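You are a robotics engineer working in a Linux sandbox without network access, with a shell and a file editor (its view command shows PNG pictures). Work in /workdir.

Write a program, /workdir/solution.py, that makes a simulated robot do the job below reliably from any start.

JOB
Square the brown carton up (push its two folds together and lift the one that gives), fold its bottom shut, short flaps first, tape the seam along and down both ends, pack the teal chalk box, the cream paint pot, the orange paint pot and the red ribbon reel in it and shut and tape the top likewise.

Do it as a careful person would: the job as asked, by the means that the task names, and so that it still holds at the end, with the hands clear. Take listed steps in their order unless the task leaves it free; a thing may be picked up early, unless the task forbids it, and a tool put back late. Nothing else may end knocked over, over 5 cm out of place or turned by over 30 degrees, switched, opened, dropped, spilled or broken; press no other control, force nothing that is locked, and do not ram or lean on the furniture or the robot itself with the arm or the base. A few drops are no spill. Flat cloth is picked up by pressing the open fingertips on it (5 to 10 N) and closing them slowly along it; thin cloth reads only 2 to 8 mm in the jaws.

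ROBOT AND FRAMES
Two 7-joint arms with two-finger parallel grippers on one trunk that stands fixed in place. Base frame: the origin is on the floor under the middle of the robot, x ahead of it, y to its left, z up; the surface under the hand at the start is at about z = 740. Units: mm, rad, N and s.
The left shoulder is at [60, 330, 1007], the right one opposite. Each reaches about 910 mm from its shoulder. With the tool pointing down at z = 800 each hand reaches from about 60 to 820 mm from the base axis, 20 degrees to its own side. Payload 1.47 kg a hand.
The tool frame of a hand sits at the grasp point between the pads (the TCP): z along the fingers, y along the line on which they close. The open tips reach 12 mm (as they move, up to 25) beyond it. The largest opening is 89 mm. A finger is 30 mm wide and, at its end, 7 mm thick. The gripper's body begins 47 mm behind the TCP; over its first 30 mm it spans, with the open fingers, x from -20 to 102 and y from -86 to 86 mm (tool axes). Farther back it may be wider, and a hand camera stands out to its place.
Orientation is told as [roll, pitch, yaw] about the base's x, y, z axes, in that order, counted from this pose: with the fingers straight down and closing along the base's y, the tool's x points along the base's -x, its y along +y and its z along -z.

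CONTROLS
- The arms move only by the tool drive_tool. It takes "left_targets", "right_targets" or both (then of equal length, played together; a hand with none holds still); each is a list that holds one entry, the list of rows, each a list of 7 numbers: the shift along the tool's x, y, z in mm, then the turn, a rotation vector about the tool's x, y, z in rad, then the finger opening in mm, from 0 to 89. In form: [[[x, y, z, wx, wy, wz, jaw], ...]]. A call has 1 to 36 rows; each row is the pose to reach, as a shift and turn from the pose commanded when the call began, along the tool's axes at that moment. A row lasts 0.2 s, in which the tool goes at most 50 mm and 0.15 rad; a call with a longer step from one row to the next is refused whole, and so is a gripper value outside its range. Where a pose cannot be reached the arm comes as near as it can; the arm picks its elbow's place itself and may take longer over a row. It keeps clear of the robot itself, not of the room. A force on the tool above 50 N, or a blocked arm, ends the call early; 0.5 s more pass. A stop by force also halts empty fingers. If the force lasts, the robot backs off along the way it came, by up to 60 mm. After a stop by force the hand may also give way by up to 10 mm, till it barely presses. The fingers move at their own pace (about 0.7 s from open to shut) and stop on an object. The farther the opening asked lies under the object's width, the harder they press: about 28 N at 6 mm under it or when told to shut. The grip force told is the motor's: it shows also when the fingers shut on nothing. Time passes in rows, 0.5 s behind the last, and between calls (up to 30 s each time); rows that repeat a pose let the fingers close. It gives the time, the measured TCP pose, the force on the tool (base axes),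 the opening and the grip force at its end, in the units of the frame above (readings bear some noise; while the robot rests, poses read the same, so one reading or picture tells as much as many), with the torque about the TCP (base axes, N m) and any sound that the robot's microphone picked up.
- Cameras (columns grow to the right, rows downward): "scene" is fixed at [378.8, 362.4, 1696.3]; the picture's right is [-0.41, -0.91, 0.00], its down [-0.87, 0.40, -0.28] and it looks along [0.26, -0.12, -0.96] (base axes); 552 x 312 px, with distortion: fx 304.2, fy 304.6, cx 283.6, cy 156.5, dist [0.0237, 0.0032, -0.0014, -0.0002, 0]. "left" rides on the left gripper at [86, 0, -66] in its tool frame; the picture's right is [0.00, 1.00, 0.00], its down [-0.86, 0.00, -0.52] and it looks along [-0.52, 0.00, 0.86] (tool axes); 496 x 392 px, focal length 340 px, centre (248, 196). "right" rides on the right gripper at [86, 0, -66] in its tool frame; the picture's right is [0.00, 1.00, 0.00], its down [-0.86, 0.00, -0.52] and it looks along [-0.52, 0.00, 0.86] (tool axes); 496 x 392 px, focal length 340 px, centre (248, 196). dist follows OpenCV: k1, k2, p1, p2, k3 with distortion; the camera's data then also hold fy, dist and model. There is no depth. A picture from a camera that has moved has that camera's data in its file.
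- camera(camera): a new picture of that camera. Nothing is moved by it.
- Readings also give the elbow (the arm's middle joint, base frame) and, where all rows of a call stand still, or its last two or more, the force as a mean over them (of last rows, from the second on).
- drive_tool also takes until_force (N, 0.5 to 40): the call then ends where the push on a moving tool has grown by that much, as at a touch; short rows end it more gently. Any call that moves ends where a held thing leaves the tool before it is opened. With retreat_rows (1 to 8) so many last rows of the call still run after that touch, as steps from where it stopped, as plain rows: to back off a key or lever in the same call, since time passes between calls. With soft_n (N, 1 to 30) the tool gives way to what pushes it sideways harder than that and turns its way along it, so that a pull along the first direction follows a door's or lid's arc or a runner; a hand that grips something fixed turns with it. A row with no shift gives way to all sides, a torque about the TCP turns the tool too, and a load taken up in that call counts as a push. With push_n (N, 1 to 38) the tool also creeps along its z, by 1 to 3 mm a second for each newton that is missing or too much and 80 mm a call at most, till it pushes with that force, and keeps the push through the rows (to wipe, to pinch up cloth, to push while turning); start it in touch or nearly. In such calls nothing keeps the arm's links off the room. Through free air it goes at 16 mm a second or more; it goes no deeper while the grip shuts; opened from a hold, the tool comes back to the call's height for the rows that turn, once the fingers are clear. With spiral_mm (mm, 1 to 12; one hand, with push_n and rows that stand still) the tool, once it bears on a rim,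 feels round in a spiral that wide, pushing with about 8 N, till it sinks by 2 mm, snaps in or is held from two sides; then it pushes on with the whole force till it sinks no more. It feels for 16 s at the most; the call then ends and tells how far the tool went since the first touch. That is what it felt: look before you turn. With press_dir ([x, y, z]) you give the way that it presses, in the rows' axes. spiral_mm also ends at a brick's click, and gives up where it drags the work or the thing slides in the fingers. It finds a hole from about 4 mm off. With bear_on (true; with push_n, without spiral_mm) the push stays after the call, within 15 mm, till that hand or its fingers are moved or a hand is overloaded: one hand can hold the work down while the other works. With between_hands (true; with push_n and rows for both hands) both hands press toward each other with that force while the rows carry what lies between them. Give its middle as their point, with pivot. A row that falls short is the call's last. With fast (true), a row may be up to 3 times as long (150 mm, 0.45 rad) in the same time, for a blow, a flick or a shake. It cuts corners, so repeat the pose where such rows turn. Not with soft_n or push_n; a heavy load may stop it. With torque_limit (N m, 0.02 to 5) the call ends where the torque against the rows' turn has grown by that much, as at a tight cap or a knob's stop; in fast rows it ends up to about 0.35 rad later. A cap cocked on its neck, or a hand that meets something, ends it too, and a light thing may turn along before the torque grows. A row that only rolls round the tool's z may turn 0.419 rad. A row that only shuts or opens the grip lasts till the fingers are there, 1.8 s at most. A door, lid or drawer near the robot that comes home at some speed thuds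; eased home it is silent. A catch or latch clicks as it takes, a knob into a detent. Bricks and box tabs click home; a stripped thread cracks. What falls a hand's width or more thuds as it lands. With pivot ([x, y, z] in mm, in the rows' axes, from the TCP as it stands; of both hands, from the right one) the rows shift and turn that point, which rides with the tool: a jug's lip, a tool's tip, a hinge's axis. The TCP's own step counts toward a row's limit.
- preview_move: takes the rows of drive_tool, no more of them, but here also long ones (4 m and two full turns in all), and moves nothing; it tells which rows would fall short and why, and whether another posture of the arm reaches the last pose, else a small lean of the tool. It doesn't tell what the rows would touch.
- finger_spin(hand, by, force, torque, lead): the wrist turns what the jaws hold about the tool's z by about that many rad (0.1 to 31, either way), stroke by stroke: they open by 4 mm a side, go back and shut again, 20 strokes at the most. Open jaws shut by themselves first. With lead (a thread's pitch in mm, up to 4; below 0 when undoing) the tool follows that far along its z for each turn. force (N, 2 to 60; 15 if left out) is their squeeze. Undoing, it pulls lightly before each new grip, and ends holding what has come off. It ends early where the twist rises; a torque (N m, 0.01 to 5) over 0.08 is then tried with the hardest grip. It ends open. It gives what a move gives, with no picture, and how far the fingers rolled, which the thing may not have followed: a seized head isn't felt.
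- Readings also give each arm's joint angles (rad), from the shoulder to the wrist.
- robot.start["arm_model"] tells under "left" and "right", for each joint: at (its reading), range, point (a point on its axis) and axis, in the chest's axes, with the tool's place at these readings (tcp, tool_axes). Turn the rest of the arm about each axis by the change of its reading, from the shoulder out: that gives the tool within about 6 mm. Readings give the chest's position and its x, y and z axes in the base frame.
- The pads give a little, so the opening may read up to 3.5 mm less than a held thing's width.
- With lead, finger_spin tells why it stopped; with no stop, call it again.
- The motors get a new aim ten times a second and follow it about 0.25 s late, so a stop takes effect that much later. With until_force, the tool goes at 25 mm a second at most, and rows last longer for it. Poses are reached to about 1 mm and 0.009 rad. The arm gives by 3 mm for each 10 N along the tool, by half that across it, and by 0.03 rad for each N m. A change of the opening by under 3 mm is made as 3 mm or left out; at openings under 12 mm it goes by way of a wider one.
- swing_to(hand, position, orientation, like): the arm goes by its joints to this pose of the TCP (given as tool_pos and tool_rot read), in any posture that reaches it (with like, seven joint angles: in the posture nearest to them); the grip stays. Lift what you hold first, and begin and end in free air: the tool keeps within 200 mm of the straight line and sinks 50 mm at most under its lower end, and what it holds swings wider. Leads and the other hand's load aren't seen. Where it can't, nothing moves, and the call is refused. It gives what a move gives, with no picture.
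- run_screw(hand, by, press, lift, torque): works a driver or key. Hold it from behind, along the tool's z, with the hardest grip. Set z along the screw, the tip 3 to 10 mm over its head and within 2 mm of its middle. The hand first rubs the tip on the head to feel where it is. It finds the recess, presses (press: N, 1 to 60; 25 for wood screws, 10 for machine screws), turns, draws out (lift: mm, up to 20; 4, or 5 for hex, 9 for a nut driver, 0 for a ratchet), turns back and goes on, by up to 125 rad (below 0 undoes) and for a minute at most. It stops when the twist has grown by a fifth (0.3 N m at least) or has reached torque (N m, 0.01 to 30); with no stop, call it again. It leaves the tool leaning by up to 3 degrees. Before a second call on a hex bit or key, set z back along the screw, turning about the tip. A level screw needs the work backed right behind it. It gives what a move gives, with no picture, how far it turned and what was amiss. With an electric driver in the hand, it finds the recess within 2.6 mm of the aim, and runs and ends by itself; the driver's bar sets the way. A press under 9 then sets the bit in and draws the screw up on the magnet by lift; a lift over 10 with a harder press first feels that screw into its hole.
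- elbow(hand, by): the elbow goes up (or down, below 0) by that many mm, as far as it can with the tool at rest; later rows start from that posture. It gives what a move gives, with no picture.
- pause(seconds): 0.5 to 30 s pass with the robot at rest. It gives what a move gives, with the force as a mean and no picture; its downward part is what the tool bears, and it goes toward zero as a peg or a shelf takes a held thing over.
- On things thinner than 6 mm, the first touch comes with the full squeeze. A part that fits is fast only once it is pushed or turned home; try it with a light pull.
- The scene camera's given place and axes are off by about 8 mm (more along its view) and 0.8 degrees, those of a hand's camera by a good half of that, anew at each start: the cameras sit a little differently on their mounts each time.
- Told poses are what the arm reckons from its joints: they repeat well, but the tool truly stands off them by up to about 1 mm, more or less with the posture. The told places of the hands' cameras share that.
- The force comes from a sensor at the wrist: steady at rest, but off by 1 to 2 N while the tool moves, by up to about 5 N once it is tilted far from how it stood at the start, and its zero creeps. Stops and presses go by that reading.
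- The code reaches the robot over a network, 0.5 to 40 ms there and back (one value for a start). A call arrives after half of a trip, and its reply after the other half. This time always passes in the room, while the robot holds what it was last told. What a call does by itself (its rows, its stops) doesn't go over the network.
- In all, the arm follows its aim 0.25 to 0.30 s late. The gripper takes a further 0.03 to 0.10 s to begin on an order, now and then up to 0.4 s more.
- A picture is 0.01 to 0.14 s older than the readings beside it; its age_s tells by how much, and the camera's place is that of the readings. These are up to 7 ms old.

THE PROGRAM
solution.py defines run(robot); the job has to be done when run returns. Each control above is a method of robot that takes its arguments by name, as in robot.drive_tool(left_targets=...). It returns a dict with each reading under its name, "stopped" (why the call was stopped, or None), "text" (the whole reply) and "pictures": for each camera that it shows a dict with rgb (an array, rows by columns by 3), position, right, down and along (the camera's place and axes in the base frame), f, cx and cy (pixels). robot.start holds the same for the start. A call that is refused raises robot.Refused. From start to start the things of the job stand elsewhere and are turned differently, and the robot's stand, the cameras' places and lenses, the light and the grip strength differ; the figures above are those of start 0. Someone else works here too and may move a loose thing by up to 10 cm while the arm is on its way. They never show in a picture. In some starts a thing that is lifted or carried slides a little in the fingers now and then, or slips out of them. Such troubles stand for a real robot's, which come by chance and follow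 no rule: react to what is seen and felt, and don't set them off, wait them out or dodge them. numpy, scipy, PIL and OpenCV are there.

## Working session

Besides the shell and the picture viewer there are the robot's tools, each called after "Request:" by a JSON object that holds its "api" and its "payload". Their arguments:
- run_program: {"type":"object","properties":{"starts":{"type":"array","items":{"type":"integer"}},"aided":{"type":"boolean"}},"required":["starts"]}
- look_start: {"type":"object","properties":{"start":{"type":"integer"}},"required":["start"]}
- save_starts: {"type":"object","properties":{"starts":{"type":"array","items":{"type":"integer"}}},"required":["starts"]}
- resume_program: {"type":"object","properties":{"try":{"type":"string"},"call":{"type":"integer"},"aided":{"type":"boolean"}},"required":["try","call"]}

Start 0 reads:
clock: 0.0
left_tool_pos: [460.7, 409.6, 992.3]
left_tool_rot: [0.0, 0.0, -0.002]
left_ft_force: [0.0, 0.0, 0.0]
left_torque: [0.0, 0.0, 0.0]
left_width: 88.8
left_finger_force: 0.1
left_joint angles: [-0.41, -0.225, 0.197, 2.199, 0.047, 1.162, 2.902]
left_elbow: [50.0, 315.1, 1304.0]
right_tool_pos: [461.7, 36.5, 991.5]
right_tool_rot: [0.0, -0.002, 0.0]
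right_ft_force: [0.0, 0.0, 0.0]
right_torque: [0.0, 0.0, 0.0]
right_width: 88.8
right_finger_force: 0.0
right_joint angles: [0.627, 0.236, 0.127, 1.679, -0.031, 1.229, -2.379]
right_elbow: [152.0, -255.1, 1280.0]
chest position: [0.0, 0.0, 1007.0]
chest axes: [[1.0, -0.0002, 0.0], [0.0002, 1.0, 0.0], [0.0, 0.0, 1.0]]
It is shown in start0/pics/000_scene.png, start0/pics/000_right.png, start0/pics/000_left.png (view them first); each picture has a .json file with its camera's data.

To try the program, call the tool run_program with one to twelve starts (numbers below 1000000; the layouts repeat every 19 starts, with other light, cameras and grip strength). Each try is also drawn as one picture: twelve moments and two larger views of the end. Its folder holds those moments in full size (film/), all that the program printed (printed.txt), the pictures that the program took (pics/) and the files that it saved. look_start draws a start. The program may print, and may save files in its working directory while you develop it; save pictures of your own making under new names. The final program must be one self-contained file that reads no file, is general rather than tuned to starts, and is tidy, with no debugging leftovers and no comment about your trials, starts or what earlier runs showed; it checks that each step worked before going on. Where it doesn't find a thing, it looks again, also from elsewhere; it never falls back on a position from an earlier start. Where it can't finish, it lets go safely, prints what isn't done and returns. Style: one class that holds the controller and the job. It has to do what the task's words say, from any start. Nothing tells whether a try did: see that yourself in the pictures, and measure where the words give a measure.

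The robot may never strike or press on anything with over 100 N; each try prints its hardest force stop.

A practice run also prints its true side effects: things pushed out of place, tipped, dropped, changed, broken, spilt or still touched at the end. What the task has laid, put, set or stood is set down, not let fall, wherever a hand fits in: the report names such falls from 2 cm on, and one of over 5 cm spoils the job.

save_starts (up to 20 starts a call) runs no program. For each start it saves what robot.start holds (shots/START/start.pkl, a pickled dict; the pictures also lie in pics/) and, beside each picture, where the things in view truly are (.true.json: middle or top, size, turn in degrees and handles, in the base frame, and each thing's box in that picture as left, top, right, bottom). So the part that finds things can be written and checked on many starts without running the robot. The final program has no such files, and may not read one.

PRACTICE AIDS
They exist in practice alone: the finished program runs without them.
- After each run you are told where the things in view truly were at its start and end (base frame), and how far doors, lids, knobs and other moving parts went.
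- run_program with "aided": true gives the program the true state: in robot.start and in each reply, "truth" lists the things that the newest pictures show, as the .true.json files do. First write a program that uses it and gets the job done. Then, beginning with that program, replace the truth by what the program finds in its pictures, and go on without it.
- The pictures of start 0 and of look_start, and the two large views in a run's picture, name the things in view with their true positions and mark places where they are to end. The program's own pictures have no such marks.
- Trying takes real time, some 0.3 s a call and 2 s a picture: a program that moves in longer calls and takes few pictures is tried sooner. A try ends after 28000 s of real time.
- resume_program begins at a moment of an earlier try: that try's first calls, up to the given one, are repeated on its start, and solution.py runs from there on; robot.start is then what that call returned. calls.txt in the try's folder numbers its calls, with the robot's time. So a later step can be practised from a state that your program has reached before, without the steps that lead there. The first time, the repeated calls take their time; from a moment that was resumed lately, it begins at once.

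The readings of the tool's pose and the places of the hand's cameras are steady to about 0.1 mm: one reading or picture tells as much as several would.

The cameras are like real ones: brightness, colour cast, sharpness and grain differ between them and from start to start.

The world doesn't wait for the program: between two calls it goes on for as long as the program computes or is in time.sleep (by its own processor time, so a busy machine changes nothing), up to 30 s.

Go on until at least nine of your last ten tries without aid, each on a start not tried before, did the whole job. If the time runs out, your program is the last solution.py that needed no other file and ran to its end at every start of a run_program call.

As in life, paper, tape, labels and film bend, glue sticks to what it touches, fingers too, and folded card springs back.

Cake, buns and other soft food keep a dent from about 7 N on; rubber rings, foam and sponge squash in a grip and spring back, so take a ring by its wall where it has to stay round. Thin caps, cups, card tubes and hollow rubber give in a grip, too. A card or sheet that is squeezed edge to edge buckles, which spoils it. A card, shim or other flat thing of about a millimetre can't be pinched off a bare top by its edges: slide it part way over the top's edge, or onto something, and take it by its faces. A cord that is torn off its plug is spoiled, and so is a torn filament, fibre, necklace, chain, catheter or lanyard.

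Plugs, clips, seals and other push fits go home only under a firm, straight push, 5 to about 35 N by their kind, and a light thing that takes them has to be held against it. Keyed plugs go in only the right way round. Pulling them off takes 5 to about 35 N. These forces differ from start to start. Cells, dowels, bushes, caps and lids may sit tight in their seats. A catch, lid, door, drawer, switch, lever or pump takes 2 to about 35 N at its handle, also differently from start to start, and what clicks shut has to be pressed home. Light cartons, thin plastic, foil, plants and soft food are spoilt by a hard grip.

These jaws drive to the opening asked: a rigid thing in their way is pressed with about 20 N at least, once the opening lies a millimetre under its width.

```bash
cd /workdir && ls -laR . | head -50 && cat start0/pics/*.json; nproc; free -g; python3 -V
```

```text
.:
total 16
drwxr-xr-x  4 agent agent 4096 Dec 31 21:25 .
drwxr-xr-x 22 root  root  4096 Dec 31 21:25 ..
drwxr-xr-x  2 agent agent 4096 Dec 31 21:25 pics
drwxr-xr-x  3 agent agent 4096 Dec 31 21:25 start0

./pics:
total 8
drwxr-xr-x 2 agent agent 4096 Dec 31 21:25 .
drwxr-xr-x 4 agent agent 4096 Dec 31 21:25 ..

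./start0:
total 12
drwxr-xr-x 3 agent agent 4096 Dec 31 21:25 .
drwxr-xr-x 4 agent agent 4096 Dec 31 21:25 ..
drwxr-xr-x 2 agent agent 4096 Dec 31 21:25 pics

./start0/pics:
total 776
drwxr-xr-x 2 agent agent   4096 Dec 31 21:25 .
drwxr-xr-x 3 agent agent   4096 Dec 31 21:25 ..
-rw-r--r-- 1 agent agent    194 Jan  1  1970 000_left.json
-rw-r--r-- 1 agent agent 236876 Jan  1  1970 000_left.png
-rw-r--r-- 1 agent agent    189 Jan  1  1970 000_right.json
-rw-r--r-- 1 agent agent 260318 Jan  1  1970 000_right.png
-rw-r--r-- 1 agent agent    276 Jan  1  1970 000_scene.json
-rw-r--r-- 1 agent agent 270386 Jan  1  1970 000_scene.png
{"position": [373.2, 409.8, 1058.5], "right": [0.0014, 1.0, -0.0006], "down": [0.8563, -0.0009, 0.5164], "along": [0.5164, -0.0012, -0.8563], "f": 339.6, "cx": 248.0, "cy": 196.0, "age_s": 0.04}{"position": [374.4, 35.3, 1057.1], "right": [0.0003, 1.0, 0.0002], "down": [0.8556, -0.0004, 0.5177], "along": [0.5177, 0.0, -0.8556], "f": 339.6, "cx": 248.0, "cy": 196.0, "age_s": 0.038}{"position": [378.8, 362.4, 1696.3], "right": [-0.4119, -0.9112, 0.0], "down": [-0.8747, 0.3954, -0.2803], "along": [0.2555, -0.1155, -0.9599], "f": 304.2, "cx": 283.6, "cy": 156.5, "fy": 304.6, "dist": [0.0237, 0.0032, -0.0014, -0.0002, 0], "model": "radial", "age_s": 0.084}2
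               total        used        free      shared  buff/cache   available
Mem:               3           0           3           0           0           3
Swap:              0           0           0
Python 3.13.15
```

View /workdir/start0/pics/000_scene.png

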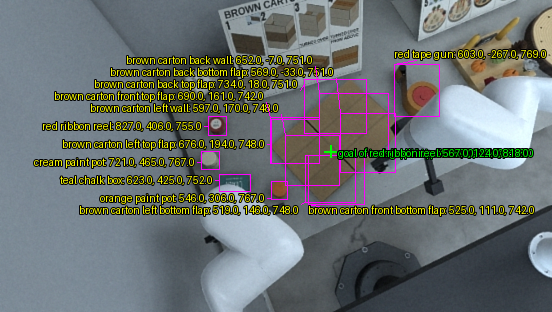

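View /workdir/start0/pics/000_right.png

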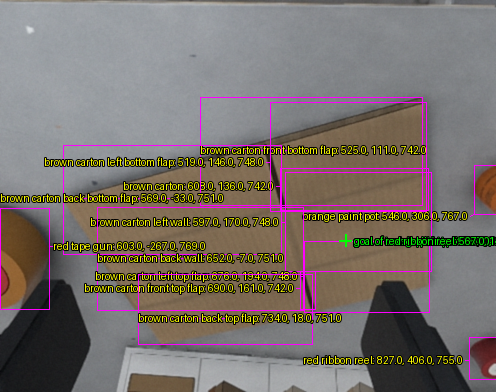

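View /workdir/start0/pics/000_left.png

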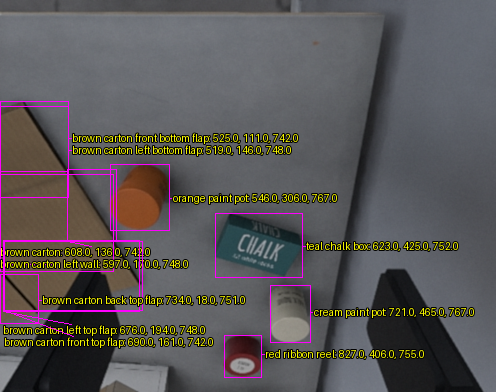

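Request:
{"api": "save_starts", "payload": {"starts": [0,1,2,3,4,5,6,7,8,9,10,11,12,13,14,15,16,17,18]}}

```text
shots/0: start.pkl, pics/000_scene.true.json, pics/000_right.true.json, pics/000_left.true.json
shots/1: start.pkl, pics/000_scene.true.json, pics/000_right.true.json, pics/000_left.true.json
shots/2: start.pkl, pics/000_scene.true.json, pics/000_right.true.json, pics/000_left.true.json
shots/3: start.pkl, pics/000_scene.true.json, pics/000_right.true.json, pics/000_left.true.json
shots/4: start.pkl, pics/000_scene.true.json, pics/000_right.true.json, pics/000_left.true.json
shots/5: start.pkl, pics/000_scene.true.json, pics/000_right.true.json, pics/000_left.true.json
shots/6: start.pkl, pics/000_scene.true.json, pics/000_right.true.json, pics/000_left.true.json
shots/7: start.pkl, pics/000_scene.true.json, pics/000_right.true.json, pics/000_left.true.json
shots/8: start.pkl, pics/000_scene.true.json, pics/000_right.true.json, pics/000_left.true.json
shots/9: start.pkl, pics/000_scene.true.json, pics/000_right.true.json, pics/000_left.true.json
shots/10: start.pkl, pics/000_scene.true.json, pics/000_right.true.json, pics/000_left.true.json
shots/11: start.pkl, pics/000_scene.true.json, pics/000_right.true.json, pics/000_left.true.json
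shots/12: start.pkl, pics/000_scene.true.json, pics/000_right.true.json, pics/000_left.true.json
shots/13: start.pkl, pics/000_scene.true.json, pics/000_right.true.json, pics/000_left.true.json
shots/14: start.pkl, pics/000_scene.true.json, pics/000_right.true.json, pics/000_left.true.json
shots/15: start.pkl, pics/000_scene.true.json, pics/000_right.true.json, pics/000_left.true.json
shots/16: start.pkl, pics/000_scene.true.json, pics/000_right.true.json, pics/000_left.true.json
shots/17: start.pkl, pics/000_scene.true.json, pics/000_right.true.json, pics/000_left.true.json
shots/18: start.pkl, pics/000_scene.true.json, pics/000_right.true.json, pics/000_left.true.json
```

```bash
cd /workdir && ls -R shots/0 && python3 -c "
import pickle,json,pprint
s=pickle.load(open('shots/0/start.pkl','rb'))
for k,v in s.items():
    if k=='pictures':
        for c,p in v.items(): print(c,{a:(b.shape if a=='rgb' else b) for a,b in p.items()})
    else: print(k, v)
"; cat shots/0/pics/000_scene.true.json
```

```text
shots/0:
pics
start.pkl

shots/0/pics:
000_left.json
000_left.png
000_left.true.json
000_right.json
000_right.png
000_right.true.json
000_scene.json
000_scene.png
000_scene.true.json
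stopped None
text clock: 0.0
left_tool_pos: [460.7, 409.6, 992.3]
left_tool_rot: [0.0, 0.0, -0.002]
left_ft_force: [0.0, 0.0, 0.0]
left_torque: [0.0, 0.0, 0.0]
left_width: 88.8
left_finger_force: 0.1
left_joint angles: [-0.41, -0.225, 0.197, 2.199, 0.047, 1.162, 2.902]
left_elbow: [50.0, 315.1, 1304.0]
right_tool_pos: [461.7, 36.5, 991.5]
right_tool_rot: [0.0, -0.002, 0.0]
right_ft_force: [0.0, 0.0, 0.0]
right_torque: [0.0, 0.0, 0.0]
right_width: 88.8
right_finger_force: 0.0
right_joint angles: [0.627, 0.236, 0.127, 1.679, -0.031, 1.229, -2.379]
right_elbow: [152.0, -255.1, 1280.0]
chest position: [0.0, 0.0, 1007.0]
chest axes: [[1.0, -0.0002, 0.0], [0.0002, 1.0, 0.0], [0.0, 0.0, 1.0]]
clock 0.0
left_tool_pos [460.7, 409.6, 992.3]
left_tool_rot [0.0, 0.0, -0.002]
left_ft_force [0.0, 0.0, 0.0]
left_torque [0.0, 0.0, 0.0]
left_width 88.8
left_finger_force 0.1
left_joint angles [-0.41, -0.225, 0.197, 2.199, 0.047, 1.162, 2.902]
left_elbow [50.0, 315.1, 1304.0]
right_tool_pos [461.7, 36.5, 991.5]
right_tool_rot [0.0, -0.002, 0.0]
right_ft_force [0.0, 0.0, 0.0]
right_torque [0.0, 0.0, 0.0]
right_width 88.8
right_finger_force 0.0
right_joint angles [0.627, 0.236, 0.127, 1.679, -0.031, 1.229, -2.379]
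right_elbow [152.0, -255.1, 1280.0]
chest position [0.0, 0.0, 1007.0]
chest axes [[1.0, -0.0002, 0.0], [0.0002, 1.0, 0.0], [0.0, 0.0, 1.0]]
scene {'position': array([ 378.8,  362.4, 1696.3]), 'right': array([-0.4119, -0.9112,  0.    ]), 'down': array([-0.8747,  0.3954, -0.2803]), 'along': array([ 0.2555, -0.1155, -0.9599]), 'f': 304.2, 'cx': 283.6, 'cy': 156.5, 'fy': 304.6, 'dist': array([ 0.0237,  0.0032, -0.0014, -0.0002,  0.    ]), 'model': 'radial', 'age_s': 0.084, 'rgb': (312, 552, 3)}
right {'position': array([ 374.4,   35.3, 1057.1]), 'right': array([3.e-04, 1.e+00, 2.e-04]), 'down': array([ 8.556e-01, -4.000e-04,  5.177e-01]), 'along': array([ 0.5177,  0.    , -0.8556]), 'f': 339.6, 'cx': 248.0, 'cy': 196.0, 'age_s': 0.038, 'rgb': (392, 496, 3)}
left {'position': array([ 373.2,  409.8, 1058.5]), 'right': array([ 1.4e-03,  1.0e+00, -6.0e-04]), 'down': array([ 0.8563, -0.0009,  0.5164]), 'along': array([ 0.5164, -0.0012, -0.8563]), 'f': 339.6, 'cx': 248.0, 'cy': 196.0, 'age_s': 0.04, 'rgb': (392, 496, 3)}
arm_model {'left': {'at': [-0.40998, -0.22445, 0.19687, 2.19999, 0.048, 1.16239, 2.90301], 'range': [[-3.05433, 3.05433], [-2.02458, 2.05949], [-3.05433, 3.05433], [-0.05236, 3.15905], [-3.05433, 3.05433], [-1.65806, 3.10669], [-3.05433, 3.05433]], 'point': [[60.0, 330.0, 0.0], [60.0, 330.0, 0.0], [0.2, 304.0, 285.6], [50.3, 314.6, 297.1], [386.6, 392.0, 232.1], [386.6, 392.0, 232.1], [460.5, 409.8, 135.1]], 'axis': [[0.0, 0.0, -1.0], [-0.3986, 0.9171, 0.0], [0.2042, 0.0887, -0.9749], [-0.216, 0.9754, 0.0435], [-0.8921, -0.2153, 0.3971], [-0.2348, 0.972, -0.0005], [-0.0002, 0.0004, 1.0]], 'slides': [False, False, False, False, False, False, False], 'tcp': [460.5, 409.7, -14.7], 'tool_axes': [[-1.0, 0.0016, -0.0002], [0.0016, 1.0, -0.0004], [0.0002, -0.0004, -1.0]]},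 'right': {'at': [0.62692, 0.23492, 0.12758, 1.67918, -0.03194, 1.22784, -2.37923], 'range': [[-3.05433, 3.05433], [-2.02458, 2.05949], [-3.05433, 3.05433], [-0.05236, 3.15905], [-3.05433, 3.05433], [-1.65806, 3.10669], [-3.05433, 3.05433]], 'point': [[60.0, -330.0, 0.0], [60.0, -330.0, 0.0], [115.2, -290.0, 284.9], [152.3, -254.9, 272.8], [406.4, -16.0, 231.1], [406.4, -16.0, 231.1], [461.5, 36.5, 134.2]], 'axis': [[0.0, 0.0, 1.0], [-0.5866, 0.8099, 0.0], [0.1886, 0.1366, 0.9725], [-0.6821, 0.7307, 0.0296], [0.682, 0.6502, -0.3349], [-0.6901, 0.7237, -0.0005], [0.0014, 0.0006, -1.0]], 'slides': [False, False, False, False, False, False, False], 'tcp': [461.7, 36.6, -15.6], 'tool_axes': [[-1.0, 0.0006, -0.0014], [0.0006, 1.0, 0.0006], [0.0014, 0.0006, -1.0]]}}
{"time_s": 0.0, "things": [{"name": "brown carton", "centre": [608.0, 136.0, 742.0], "size": [220.0, 96.0, 4.0], "yaw": -73.0, "tilt": 0, "foot_top_z": [740.0, 743.0]}, {"name": "teal chalk box", "centre": [623.0, 425.0, 752.0], "size": [88.0, 50.0, 24.0], "yaw": 69.0, "tilt": 0, "foot_top_z": [740.0, 764.0], "box": [219, 174, 250, 191]}, {"name": "brown carton inside", "top": [567.0, 124.0, 818.0], "size": [208.0, 138.0], "yaw": -73.0}, {"name": "cream paint pot", "centre": [721.0, 465.0, 767.0], "size": [47.0, 47.0, 54.0], "yaw": -11.0, "tilt": 0, "foot_top_z": [740.0, 794.0], "box": [201, 151, 219, 169]}, {"name": "orange paint pot", "centre": [546.0, 306.0, 767.0], "size": [47.0, 47.0, 54.0], "yaw": -108.0, "tilt": 0, "foot_top_z": [740.0, 794.0], "box": [271, 181, 287, 199]}, {"name": "red ribbon reel", "centre": [827.0, 406.0, 755.0], "size": [54.0, 54.0, 31.0], "yaw": 65.0, "tilt": 0, "foot_top_z": [740.0, 771.0], "box": [208, 116, 226, 135]}, {"name": "brown carton front bottom flap", "centre": [525.0, 111.0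, 742.0], "handles": [[486.0, 136.0, 742.0]], "moves": "turns", "axis": [-0.29, 0.96, 0.0], "pivot": [562.0, 122.0, 742.0], "now": 0.0, "shut_open": [90.0, 0.0], "box": [308, 155, 364, 204]}, {"name": "brown carton back bottom flap", "centre": [569.0, -33.0, 751.0], "handles": [[551.0, -75.0, 751.0]], "moves": "turns", "axis": [0.29, -0.96, 0.0], "pivot": [606.0, -21.0, 751.0], "now": 0.0, "shut_open": [90.0, 0.0], "box": [340, 113, 395, 172]}, {"name": "brown carton left bottom flap", "centre": [519.0, 146.0, 748.0], "handles": [[497.0, 114.0, 749.0]], "moves": "turns", "axis": [0.29, -0.96, 0.03], "pivot": [555.0, 157.0, 748.0], "now": 0.0, "shut_open": [90.0, 0.0], "box": [305, 155, 355, 202]}, {"name": "brown carton left wall", "centre": [597.0, 170.0, 748.0], "moves": "turns", "axis": [-0.96, -0.29, 0.0], "pivot": [619.0, 98.0, 749.0], "now": 2.0, "shut_open": [90.0, 0.0], "box": [285, 135, 339, 185]}, {"name": "brown carton back wall", "centre": [652.0, -7.0, 751.0], "moves": "turns", "axis": [-0.96, -0.29, 0.0], "pivot": [684.0, -112.0, 749.0], "now": 178.0, "shut_open": [90.0, 0.0], "box": [319, 93, 388, 155]}, {"name": "brown carton left top flap", "centre": [676.0, 194.0, 748.0], "handles": [[705.0, 202.0, 748.0]], "moves": "turns", "axis": [-0.29, 0.96, -0.03], "pivot": [640.0, 183.0, 748.0], "now": 0.0, "shut_open": [90.0, 0.0], "box": [271, 119, 319, 163]}, {"name": "brown carton front top flap", "centre": [690.0, 161.0, 742.0], "handles": [[719.0, 170.0, 742.0]], "moves": "turns", "axis": [0.29, -0.96, 0.0], "pivot": [654.0, 150.0, 742.0], "now": 0.0, "shut_open": [90.0, 0.0], "box": [270, 117, 319, 163]}, {"name": "brown carton back top flap", "centre": [734.0, 18.0, 751.0], "handles": [[763.0, 27.0, 751.0]], "moves": "turns", "axis": [-0.29, 0.96, 0.0], "pivot":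 [698.0, 7.0, 751.0], "now": 0.0, "shut_open": [90.0, 0.0], "box": [304, 79, 366, 133]}, {"name": "red tape gun", "centre": [603.0, -267.0, 769.0], "size": [307.0, 125.0, 58.0], "yaw": 34.0, "tilt": 0, "foot_top_z": [740.0, 798.0], "handles": [[535.0, -334.0, 769.0]], "box": [394, 64, 439, 116]}]}
```

```bash
cd /workdir && python3 -c "
import pickle,cv2,numpy as np
s=pickle.load(open('shots/0/start.pkl','rb'))
for c,p in s['pictures'].items():
    im=cv2.resize(p['rgb'][:,:,::-1],None,fx=3,fy=3,interpolation=cv2.INTER_CUBIC)
    cv2.imwrite('pics/s0_%s.png'%c,im)
"; pip list 2>/dev/null
```

```text
(no output)
```

View /workdir/pics/s0_scene.png

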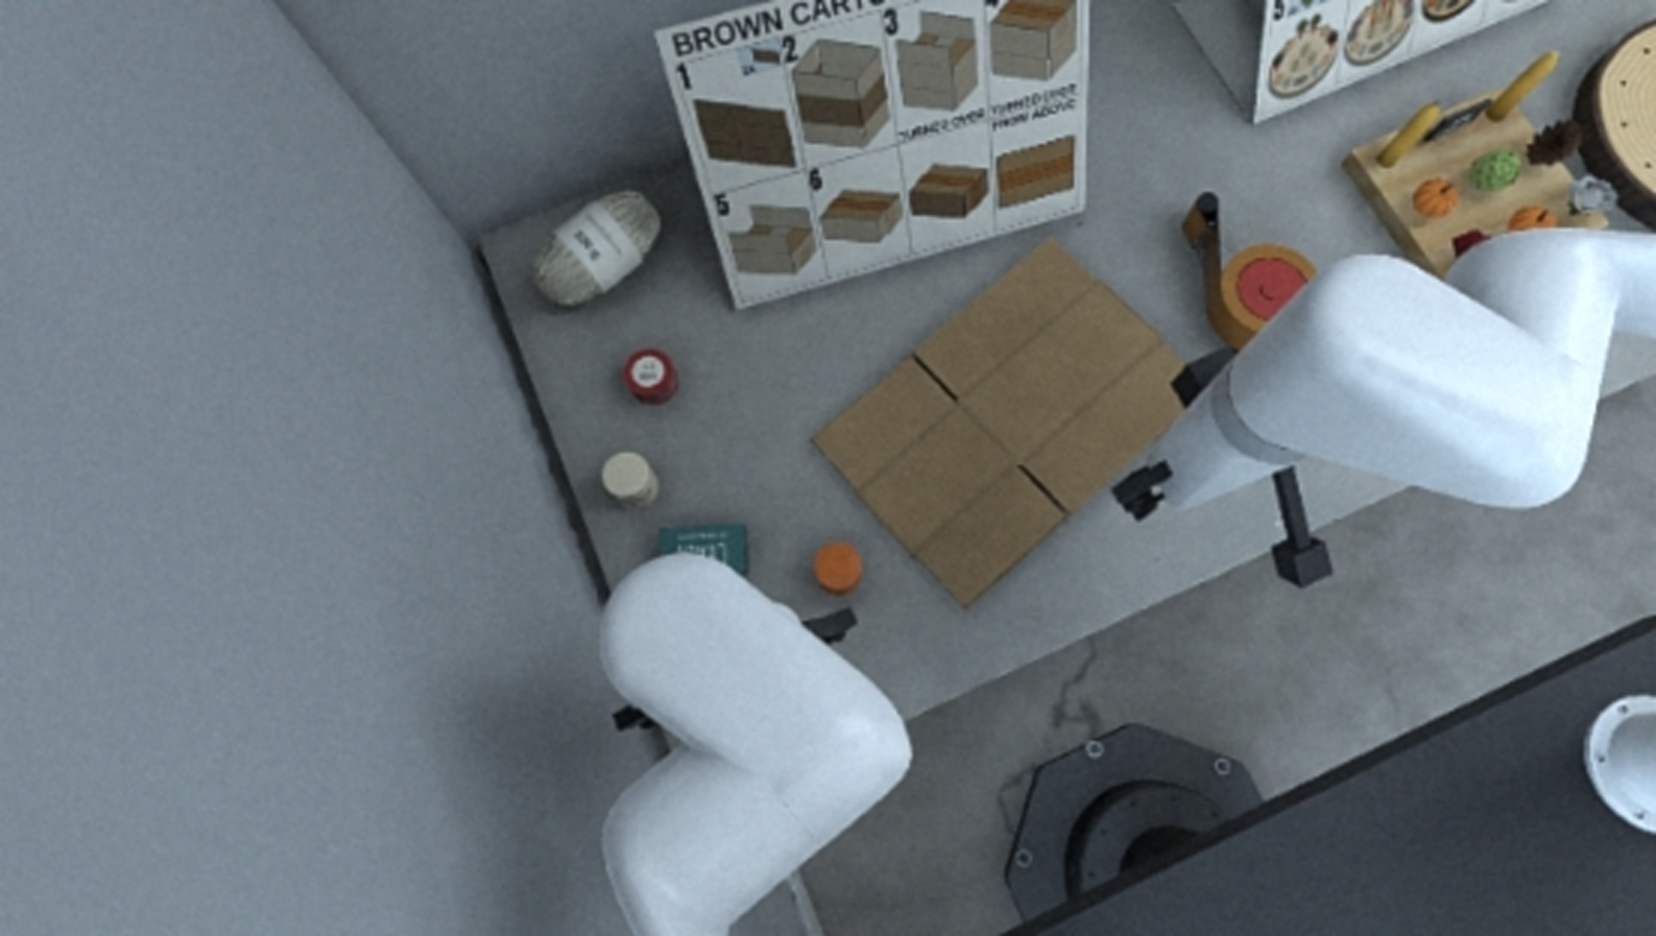

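View /workdir/pics/s0_right.png

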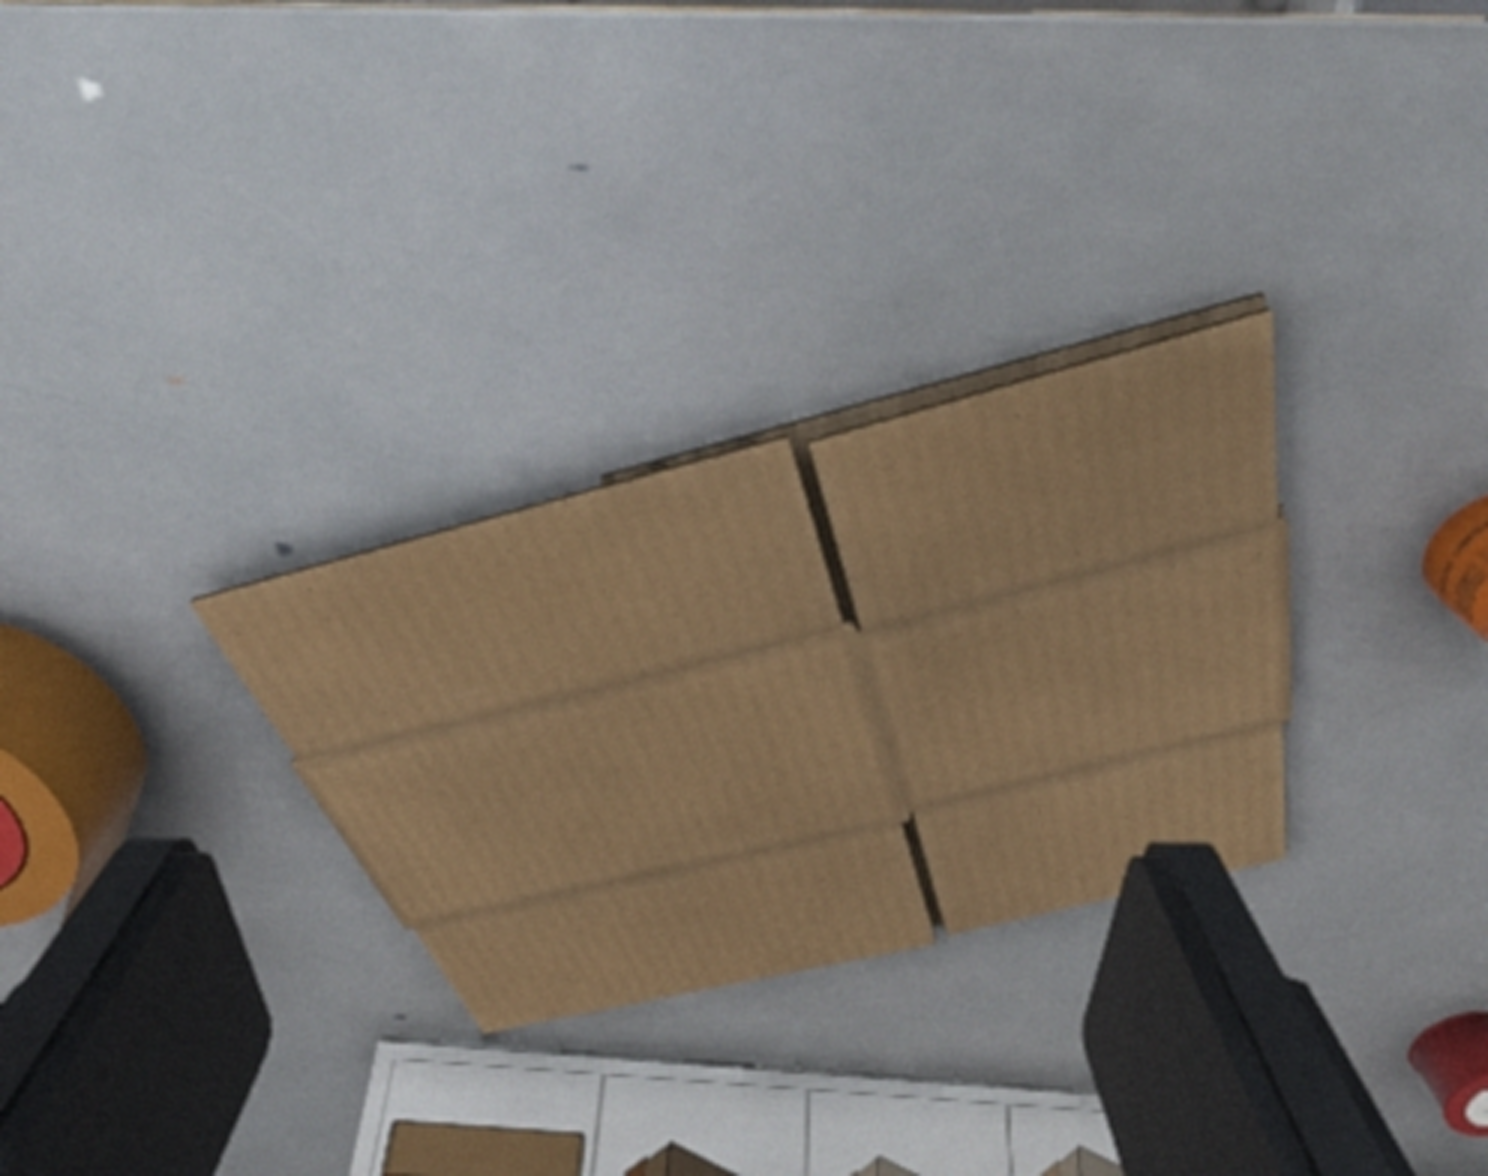

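```bash
cd /workdir && python3 -c "
import pickle,cv2,numpy as np,json
ims=[]
for i in range(19):
    s=pickle.load(open(f'shots/{i}/start.pkl','rb'))
    p=s['pictures']['scene']
    im=p['rgb'][:,:,::-1].copy()
    print(i, im.shape, p['position'],p['along'],p['f'], s['left_tool_pos'],s['right_tool_pos'],s['chest position'], s['pictures']['left']['rgb'].shape, s['pictures']['left']['f'],s['pictures']['left'].get('dist'))
    im=cv2.resize(im,(552,312))
    cv2.putText(im,str(i),(5,25),0,0.8,(0,255,255),2)
    ims.append(im)
ims.append(np.zeros_like(ims[0]));ims.append(np.zeros_like(ims[0]))
cv2.imwrite('pics/all_a.png',np.vstack([np.hstack(ims[r*3:r*3+3]) for r in range(4)]))
cv2.imwrite('pics/all_b.png',np.vstack([np.hstack(ims[r*3:r*3+3]) for r in range(4,7)]))
for i in range(19):
    th={}
    for c in ['scene','left','right']:
        for t in json.load(open(f'shots/{i}/pics/000_{c}.true.json'))['things']: th[t['name']]=t
    print(i)
    for n,t in th.items():
        if 'flap' in n or 'wall' in n: continue
        print('   ',n,t.get('centre',t.get('top')),t['size'],t['yaw'],t.get('foot_top_z'),t.get('handles',''))
"
```

```text
0 (312, 552, 3) [ 378.8  362.4 1696.3] [ 0.2555 -0.1155 -0.9599] 304.2 [460.7, 409.6, 992.3] [461.7, 36.5, 991.5] [0.0, 0.0, 1007.0] (392, 496, 3) 339.6 None
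1 (312, 552, 3) [   9.7   67.8 2037.7] [ 0.3657  0.0295 -0.9302] 424.4 [377.6, 324.1, 1092.8] [457.2, -70.8, 1005.7] [0.0, -0.1, 1007.1] (392, 496, 3) 339.6 None
2 (312, 552, 3) [ 250.1  213.9 1769.1] [ 0.238   0.0385 -0.9705] 424.4 [255.9, 385.5, 1012.3] [458.9, 59.8, 993.3] [-0.1, 0.2, 1007.0] (392, 496, 3) 339.6 None
3 (312, 552, 3) [ 245.5  188.  1797.6] [ 0.2984 -0.0088 -0.9544] 424.4 [380.6, 374.7, 1092.4] [463.0, 12.2, 991.1] [-0.0, -0.2, 1007.0] (392, 496, 3) 339.6 None
4 (312, 552, 3) [  32.5  129.2 2086.2] [ 0.3247  0.018  -0.9456] 424.4 [357.2, 397.1, 1092.9] [459.6, -54.3, 983.7] [-0.2, 0.1, 1007.0] (392, 496, 3) 339.6 None
5 (312, 552, 3) [  71.5  211.2 2080.4] [ 0.3745 -0.0137 -0.9271] 424.4 [394.5, 505.7, 1080.3] [459.7, 55.4, 1016.8] [-0.1, 0.1, 1007.0] (392, 496, 3) 339.6 None
6 (312, 552, 3) [ 202.8  300.5 1690.6] [ 0.4033 -0.0349 -0.9144] 424.4 [400.4, 505.7, 1087.9] [462.7, -1.7, 1081.6] [0.1, -0.0, 1007.0] (392, 496, 3) 339.6 None
7 (312, 552, 3) [ 401.5  319.  1713.4] [ 0.3084 -0.1842 -0.9333] 372.0 [408.2, 368.6, 1087.2] [462.5, 14.7, 1047.9] [0.0, 0.0, 1006.9] (392, 496, 3) 339.6 None
8 (312, 552, 3) [ 332.1  113.4 1740.4] [ 0.2097  0.0301 -0.9773] 337.9 [446.0, 401.7, 1087.5] [460.2, -51.3, 1003.5] [0.1, -0.1, 1007.1] (392, 496, 3) 339.6 None
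9 (312, 552, 3) [ 256.1  226.  1731.9] [ 0.262  -0.0237 -0.9648] 345.0 [419.3, 450.0, 1087.2] [390.9, -25.9, 1060.9] [0.1, -0.2, 1007.1] (392, 496, 3) 339.6 None
10 (312, 552, 3) [ 299.6  201.6 1750.6] [ 0.1388  0.0054 -0.9903] 351.8 [360.4, 394.4, 1092.7] [523.4, -5.1, 1003.9] [0.0, -0.0, 1006.7] (392, 496, 3) 339.6 None
11 (312, 552, 3) [ 390.    90.5 1731. ] [ 0.2511  0.1516 -0.956 ] 389.7 [398.8, 444.9, 1078.5] [462.8, 6.7, 1023.7] [-0.0, 0.0, 1007.0] (392, 496, 3) 339.6 None
12 (312, 552, 3) [ 225.   196.8 1756.9] [ 0.2658 -0.0298 -0.9636] 360.8 [304.7, 348.1, 1068.1] [462.6, 19.1, 1046.3] [-0.0, -0.0, 1007.0] (392, 496, 3) 339.6 None
13 (312, 552, 3) [ 167.5  244.7 1775.4] [ 0.2008 -0.0716 -0.977 ] 262.8 [291.2, 398.4, 1074.3] [461.5, 38.0, 999.0] [-0.2, 0.0, 1007.1] (392, 496, 3) 339.6 None
14 (312, 552, 3) [ 205.5  167.1 1783.9] [ 0.2452  0.0083 -0.9694] 312.3 [299.3, 353.3, 1025.5] [390.3, 31.0, 1068.0] [0.2, -0.0, 1007.1] (392, 496, 3) 339.6 None
15 (312, 552, 3) [ 104.4 -468.  1852.6] [ 0.3116  0.559  -0.7684] 424.4 [353.2, 418.0, 1011.9] [389.8, 38.0, 1079.8] [-0.2, 0.1, 1007.0] (392, 496, 3) 339.6 None
16 (312, 552, 3) [ 280.4  405.9 1759.9] [ 0.2556 -0.1935 -0.9472] 335.5 [266.8, 378.2, 1044.6] [455.6, 80.3, 995.5] [-0.2, -0.1, 1007.0] (392, 496, 3) 339.6 None
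17 (312, 552, 3) [ 323.5  146.9 1773.9] [ 0.2196  0.0067 -0.9756] 291.6 [389.4, 365.2, 1092.2] [457.0, -72.1, 1012.9] [0.1, 0.1, 1007.0] (392, 496, 3) 339.6 None
18 (312, 552, 3) [ 271.7  402.1 1739.5] [ 0.2074 -0.1183 -0.9711] 267.1 [259.1, 383.4, 978.0] [383.7, 75.7, 1054.8] [-0.0, 0.1, 1006.9] (392, 496, 3) 339.6 None
0
    brown carton [608.0, 136.0, 742.0] [220.0, 96.0, 4.0] -73.0 [740.0, 743.0] 
    teal chalk box [623.0, 425.0, 752.0] [88.0, 50.0, 24.0] 69.0 [740.0, 764.0] 
    brown carton inside [567.0, 124.0, 818.0] [208.0, 138.0] -73.0 None 
    cream paint pot [721.0, 465.0, 767.0] [47.0, 47.0, 54.0] -11.0 [740.0, 794.0] 
    orange paint pot [546.0, 306.0, 767.0] [47.0, 47.0, 54.0] -108.0 [740.0, 794.0] 
    red ribbon reel [827.0, 406.0, 755.0] [54.0, 54.0, 31.0] 65.0 [740.0, 771.0] 
    red tape gun [603.0, -267.0, 769.0] [307.0, 125.0, 58.0] 34.0 [740.0, 798.0] [[535.0, -334.0, 769.0]]
1
    brown carton [499.0, 70.0, 742.0] [220.0, 96.0, 4.0] -95.0 [740.0, 744.0] 
    teal chalk box [579.0, 355.0, 752.0] [88.0, 50.0, 24.0] 55.0 [740.0, 764.0] 
    brown carton inside [457.0, 73.0, 819.0] [208.0, 138.0] -95.0 None 
    cream paint pot [490.0, 285.0, 767.0] [47.0, 47.0, 54.0] 79.0 [740.0, 794.0] 
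    orange paint pot [388.0, 333.0, 767.0] [47.0, 47.0, 54.0] 154.0 [740.0, 794.0] 
    red ribbon reel [592.0, 251.0, 755.0] [54.0, 54.0, 31.0] 109.0 [740.0, 771.0] 
    red tape gun [459.0, -300.0, 769.0] [307.0, 125.0, 58.0] 14.0 [740.0, 798.0] [[372.0, -339.0, 769.0]]
    carton leaflet [784.0, 4.0, 873.0] [420.0, 193.0, 265.0] -85.0 [740.0, 1005.0] 
2
    brown carton [534.0, 191.0, 742.0] [220.0, 96.0, 4.0] -115.0 [740.0, 744.0] 
    teal chalk box [580.0, 453.0, 752.0] [88.0, 50.0, 24.0] 9.0 [740.0, 764.0] 
    brown carton inside [496.0, 209.0, 818.0] [208.0, 138.0] -115.0 None 
    cream paint pot [467.0, 432.0, 767.0] [47.0, 47.0, 54.0] 45.0 [740.0, 794.0] 
    orange paint pot [436.0, 521.0, 767.0] [47.0, 47.0, 54.0] -61.0 [740.0, 794.0] 
    red ribbon reel [688.0, 488.0, 755.0] [54.0, 54.0, 31.0] 72.0 [740.0, 771.0] 
    red tape gun [497.0, -228.0, 769.0] [307.0, 125.0, 58.0] 13.0 [740.0, 798.0] [[410.0, -265.0, 769.0]]
3
    teal chalk box [585.0, 427.0, 752.0] [88.0, 50.0, 24.0] 61.0 [740.0, 764.0] 
    brown carton inside [568.0, 120.0, 819.0] [208.0, 138.0] -166.0 None 
    cream paint pot [346.0, 259.0, 767.0] [47.0, 47.0, 54.0] 24.0 [740.0, 794.0] 
    orange paint pot [693.0, 366.0, 767.0] [47.0, 47.0, 54.0] 165.0 [740.0, 794.0] 
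    red ribbon reel [492.0, 366.0, 755.0] [54.0, 54.0, 31.0] 3.0 [740.0, 771.0] 
    red tape gun [519.0, -296.0, 769.0] [307.0, 125.0, 58.0] 10.0 [740.0, 798.0] [[430.0, -329.0, 769.0]]
    carton leaflet [824.0, 25.0, 873.0] [420.0, 193.0, 265.0] -90.0 [740.0, 1005.0] 
4
    teal chalk box [490.0, 272.0, 752.0] [88.0, 50.0, 24.0] -6.0 [740.0, 764.0] 
    brown carton inside [462.0, 67.0, 819.0] [208.0, 138.0] -127.0 None 
    cream paint pot [356.0, 326.0, 767.0] [47.0, 47.0, 54.0] -21.0 [740.0, 794.0] 
    orange paint pot [438.0, 367.0, 767.0] [47.0, 47.0, 54.0] -102.0 [740.0, 794.0] 
    red ribbon reel [629.0, 275.0, 755.0] [54.0, 54.0, 31.0] 124.0 [740.0, 771.0] 
    red tape gun [536.0, -307.0, 769.0] [307.0, 125.0, 58.0] 0.0 [740.0, 798.0] [[442.0, -325.0, 769.0]]
    carton leaflet [845.0, 18.0, 873.0] [420.0, 193.0, 265.0] -97.0 [740.0, 1005.0] 
5
    brown carton [512.0, 180.0, 742.0] [220.0, 96.0, 4.0] -85.0 [740.0, 743.0] 
    teal chalk box [620.0, 452.0, 752.0] [88.0, 50.0, 24.0] -66.0 [740.0, 764.0] 
    brown carton inside [470.0, 176.0, 818.0] [208.0, 138.0] -85.0 None 
    cream paint pot [602.0, 356.0, 767.0] [47.0, 47.0, 54.0] -179.0 [740.0, 794.0] 
    orange paint pot [526.0, 394.0, 767.0] [47.0, 47.0, 54.0] 123.0 [740.0, 794.0] 
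    red ribbon reel [751.0, 452.0, 755.0] [54.0, 54.0, 31.0] -144.0 [740.0, 771.0] 
    red tape gun [582.0, -225.0, 769.0] [307.0, 125.0, 58.0] 19.0 [740.0, 798.0] [[499.0, -272.0, 769.0]]
6
    brown carton [580.0, 205.0, 742.0] [220.0, 96.0, 4.0] -93.0 [740.0, 743.0] 
    teal chalk box [624.0, 497.0, 752.0] [88.0, 50.0, 24.0] -98.0 [740.0, 764.0] 
    brown carton inside [538.0, 207.0, 818.0] [208.0, 138.0] -93.0 None 
    cream paint pot [508.0, 376.0, 767.0] [47.0, 47.0, 54.0] -168.0 [740.0, 794.0] 
    orange paint pot [625.0, 383.0, 767.0] [47.0, 47.0, 54.0] 107.0 [740.0, 794.0] 
    red ribbon reel [731.0, 390.0, 755.0] [54.0, 54.0, 31.0] -39.0 [740.0, 771.0] 
    red tape gun [581.0, -146.0, 769.0] [307.0, 125.0, 58.0] 7.0 [740.0, 798.0] [[491.0, -175.0, 769.0]]
7
    brown carton [597.0, 123.0, 742.0] [220.0, 96.0, 4.0] -65.0 [740.0, 743.0] 
    teal chalk box [709.0, 372.0, 752.0] [88.0, 50.0, 24.0] 17.0 [740.0, 764.0] 
    brown carton inside [558.0, 106.0, 818.0] [208.0, 138.0] -65.0 None 
    cream paint pot [572.0, 372.0, 767.0] [47.0, 47.0, 54.0] 65.0 [740.0, 794.0] 
    orange paint pot [621.0, 454.0, 767.0] [47.0, 47.0, 54.0] 97.0 [740.0, 794.0] 
    red ribbon reel [763.0, 468.0, 755.0] [54.0, 54.0, 31.0] -59.0 [740.0, 771.0] 
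8
    brown carton [588.0, 56.0, 742.0] [220.0, 96.0, 4.0] -110.0 [740.0, 743.0] 
    teal chalk box [679.0, 376.0, 752.0] [88.0, 50.0, 24.0] 40.0 [740.0, 764.0] 
    brown carton inside [548.0, 71.0, 818.0] [208.0, 138.0] -110.0 None 
    cream paint pot [463.0, 251.0, 767.0] [47.0, 47.0, 54.0] -128.0 [740.0, 794.0] 
    orange paint pot [546.0, 353.0, 767.0] [47.0, 47.0, 54.0] -134.0 [740.0, 794.0] 
    red ribbon reel [670.0, 224.0, 755.0] [54.0, 54.0, 31.0] -6.0 [740.0, 771.0] 
    red tape gun [700.0, -286.0, 769.0] [307.0, 125.0, 58.0] 2.0 [740.0, 798.0] [[607.0, -307.0, 769.0]]
9
    brown carton [517.0, 126.0, 742.0] [220.0, 96.0, 4.0] -73.0 [740.0, 743.0] 
    teal chalk box [580.0, 365.0, 752.0] [88.0, 50.0, 24.0] -41.0 [740.0, 764.0] 
    brown carton inside [476.0, 114.0, 818.0] [208.0, 138.0] -73.0 None 
    cream paint pot [493.0, 488.0, 767.0] [47.0, 47.0, 54.0] 61.0 [740.0, 794.0] 
    orange paint pot [457.0, 347.0, 767.0] [47.0, 47.0, 54.0] 48.0 [740.0, 794.0] 
    red ribbon reel [688.0, 369.0, 755.0] [54.0, 54.0, 31.0] 82.0 [740.0, 771.0] 
    red tape gun [582.0, -243.0, 769.0] [307.0, 125.0, 58.0] 8.0 [740.0, 798.0] [[491.0, -272.0, 769.0]]
10
    brown carton [479.0, 128.0, 742.0] [220.0, 96.0, 4.0] -97.0 [740.0, 744.0] 
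    teal chalk box [601.0, 408.0, 752.0] [88.0, 50.0, 24.0] -135.0 [740.0, 764.0] 
    brown carton inside [437.0, 133.0, 819.0] [208.0, 138.0] -97.0 None 
    cream paint pot [386.0, 293.0, 767.0] [47.0, 47.0, 54.0] -86.0 [740.0, 794.0] 
    orange paint pot [404.0, 437.0, 767.0] [47.0, 47.0, 54.0] 79.0 [740.0, 794.0] 
    red ribbon reel [544.0, 308.0, 755.0] [54.0, 54.0, 31.0] -84.0 [740.0, 771.0] 
    carton leaflet [808.0, 72.0, 873.0] [420.0, 193.0, 265.0] -89.0 [740.0, 1005.0] 
    red tape gun [619.0, -222.0, 769.0] [307.0, 125.0, 58.0] 1.0 [740.0, 798.0] [[526.0, -242.0, 769.0]]
11
    brown carton [635.0, 150.0, 742.0] [220.0, 96.0, 4.0] -90.0 [740.0, 743.0] 
    teal chalk box [574.0, 448.0, 752.0] [88.0, 50.0, 24.0] -136.0 [740.0, 764.0] 
    brown carton inside [593.0, 150.0, 818.0] [208.0, 138.0] -90.0 None 
    cream paint pot [720.0, 313.0, 767.0] [47.0, 47.0, 54.0] 111.0 [740.0, 794.0] 
    orange paint pot [801.0, 269.0, 767.0] [47.0, 47.0, 54.0] -42.0 [740.0, 794.0] 
    red ribbon reel [821.0, 410.0, 755.0] [54.0, 54.0, 31.0] -167.0 [740.0, 771.0] 
    red tape gun [669.0, -246.0, 769.0] [307.0, 125.0, 58.0] 10.0 [740.0, 798.0] [[580.0, -279.0, 769.0]]
12
    brown carton [499.0, 85.0, 742.0] [220.0, 96.0, 4.0] -103.0 [740.0, 743.0] 
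    teal chalk box [439.0, 304.0, 752.0] [88.0, 50.0, 24.0] -133.0 [740.0, 764.0] 
    brown carton inside [458.0, 95.0, 818.0] [208.0, 138.0] -103.0 None 
    cream paint pot [408.0, 406.0, 767.0] [47.0, 47.0, 54.0] -46.0 [740.0, 794.0] 
    orange paint pot [663.0, 336.0, 767.0] [47.0, 47.0, 54.0] -145.0 [740.0, 794.0] 
    red ribbon reel [345.0, 239.0, 755.0] [54.0, 54.0, 31.0] -87.0 [740.0, 771.0] 
    carton leaflet [815.0, -18.0, 873.0] [420.0, 193.0, 265.0] -87.0 [740.0, 1005.0] 
    red tape gun [501.0, -317.0, 769.0] [307.0, 125.0, 58.0] 23.0 [740.0, 798.0] [[421.0, -369.0, 769.0]]
13
    brown carton [403.0, 96.0, 742.0] [220.0, 96.0, 4.0] -93.0 [740.0, 743.0] 
    teal chalk box [439.0, 274.0, 752.0] [88.0, 50.0, 24.0] 166.0 [740.0, 764.0] 
    brown carton inside [361.0, 98.0, 818.0] [208.0, 138.0] -93.0 None 
    cream paint pot [393.0, 383.0, 767.0] [47.0, 47.0, 54.0] -48.0 [740.0, 794.0] 
    orange paint pot [291.0, 385.0, 767.0] [47.0, 47.0, 54.0] 25.0 [740.0, 794.0] 
    red ribbon reel [642.0, 326.0, 755.0] [54.0, 54.0, 31.0] -141.0 [740.0, 771.0] 
    carton leaflet [766.0, -31.0, 873.0] [420.0, 193.0, 265.0] -90.0 [740.0, 1005.0] 
    red tape gun [449.0, -345.0, 769.0] [307.0, 125.0, 58.0] 4.0 [740.0, 798.0] [[357.0, -369.0, 769.0]]
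14
    brown carton [396.0, 70.0, 742.0] [220.0, 96.0, 4.0] -58.0 [740.0, 743.0] 
    teal chalk box [463.0, 308.0, 752.0] [88.0, 50.0, 24.0] 37.0 [740.0, 764.0] 
    brown carton inside [361.0, 48.0, 818.0] [208.0, 138.0] -58.0 None 
    cream paint pot [397.0, 430.0, 767.0] [47.0, 47.0, 54.0] 81.0 [740.0, 794.0] 
    orange paint pot [563.0, 365.0, 767.0] [47.0, 47.0, 54.0] 0.0 [740.0, 794.0] 
    red ribbon reel [356.0, 345.0, 755.0] [54.0, 54.0, 31.0] 35.0 [740.0, 771.0] 
    red tape gun [482.0, -296.0, 769.0] [307.0, 125.0, 58.0] 31.0 [740.0, 798.0] [[410.0, -358.0, 769.0]]
15
    brown carton [557.0, 173.0, 742.0] [220.0, 96.0, 4.0] -110.0 [740.0, 743.0] 
    teal chalk box [396.0, 341.0, 752.0] [88.0, 50.0, 24.0] 107.0 [740.0, 764.0] 
    brown carton inside [517.0, 187.0, 818.0] [208.0, 138.0] -110.0 None 
    cream paint pot [457.0, 469.0, 767.0] [47.0, 47.0, 54.0] 103.0 [740.0, 794.0] 
    orange paint pot [552.0, 428.0, 767.0] [47.0, 47.0, 54.0] 108.0 [740.0, 794.0] 
    red ribbon reel [724.0, 413.0, 755.0] [54.0, 54.0, 31.0] -141.0 [740.0, 771.0] 
16
    brown carton [485.0, 150.0, 742.0] [220.0, 96.0, 4.0] -90.0 [740.0, 743.0] 
    teal chalk box [566.0, 488.0, 752.0] [88.0, 50.0, 24.0] -26.0 [740.0, 764.0] 
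    brown carton inside [443.0, 150.0, 818.0] [208.0, 138.0] -90.0 None 
    cream paint pot [349.0, 390.0, 767.0] [47.0, 47.0, 54.0] -175.0 [740.0, 794.0] 
    orange paint pot [674.0, 435.0, 767.0] [47.0, 47.0, 54.0] -33.0 [740.0, 794.0] 
    red ribbon reel [712.0, 340.0, 755.0] [54.0, 54.0, 31.0] -7.0 [740.0, 771.0] 
    carton leaflet [824.0, 75.0, 873.0] [420.0, 193.0, 265.0] -90.0 [740.0, 1005.0] 
    red tape gun [519.0, -246.0, 769.0] [307.0, 125.0, 58.0] 10.0 [740.0, 798.0] [[430.0, -279.0, 769.0]]
17
    brown carton [622.0, 97.0, 742.0] [220.0, 96.0, 4.0] -91.0 [740.0, 744.0] 
    teal chalk box [451.0, 262.0, 752.0] [88.0, 50.0, 24.0] 90.0 [740.0, 764.0] 
    brown carton inside [580.0, 98.0, 819.0] [208.0, 138.0] -91.0 None 
    cream paint pot [804.0, 307.0, 767.0] [47.0, 47.0, 54.0] -110.0 [740.0, 794.0] 
    orange paint pot [450.0, 367.0, 767.0] [47.0, 47.0, 54.0] 104.0 [740.0, 794.0] 
    red ribbon reel [635.0, 312.0, 755.0] [54.0, 54.0, 31.0] -96.0 [740.0, 771.0] 
    red tape gun [619.0, -274.0, 769.0] [307.0, 125.0, 58.0] 17.0 [740.0, 798.0] [[535.0, -318.0, 769.0]]
18
    brown carton [508.0, 186.0, 742.0] [220.0, 96.0, 4.0] -85.0 [740.0, 743.0] 
    teal chalk box [629.0, 416.0, 752.0] [88.0, 50.0, 24.0] -108.0 [740.0, 764.0] 
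    brown carton inside [466.0, 182.0, 818.0] [208.0, 138.0] -85.0 None 
    cream paint pot [440.0, 359.0, 767.0] [47.0, 47.0, 54.0] 104.0 [740.0, 794.0] 
    orange paint pot [446.0, 534.0, 767.0] [47.0, 47.0, 54.0] 25.0 [740.0, 794.0] 
    red ribbon reel [528.0, 463.0, 755.0] [54.0, 54.0, 31.0] -174.0 [740.0, 771.0] 
    red tape gun [487.0, -146.0, 769.0] [307.0, 125.0, 58.0] 12.0 [740.0, 798.0] [[399.0, -182.0, 769.0]]
```

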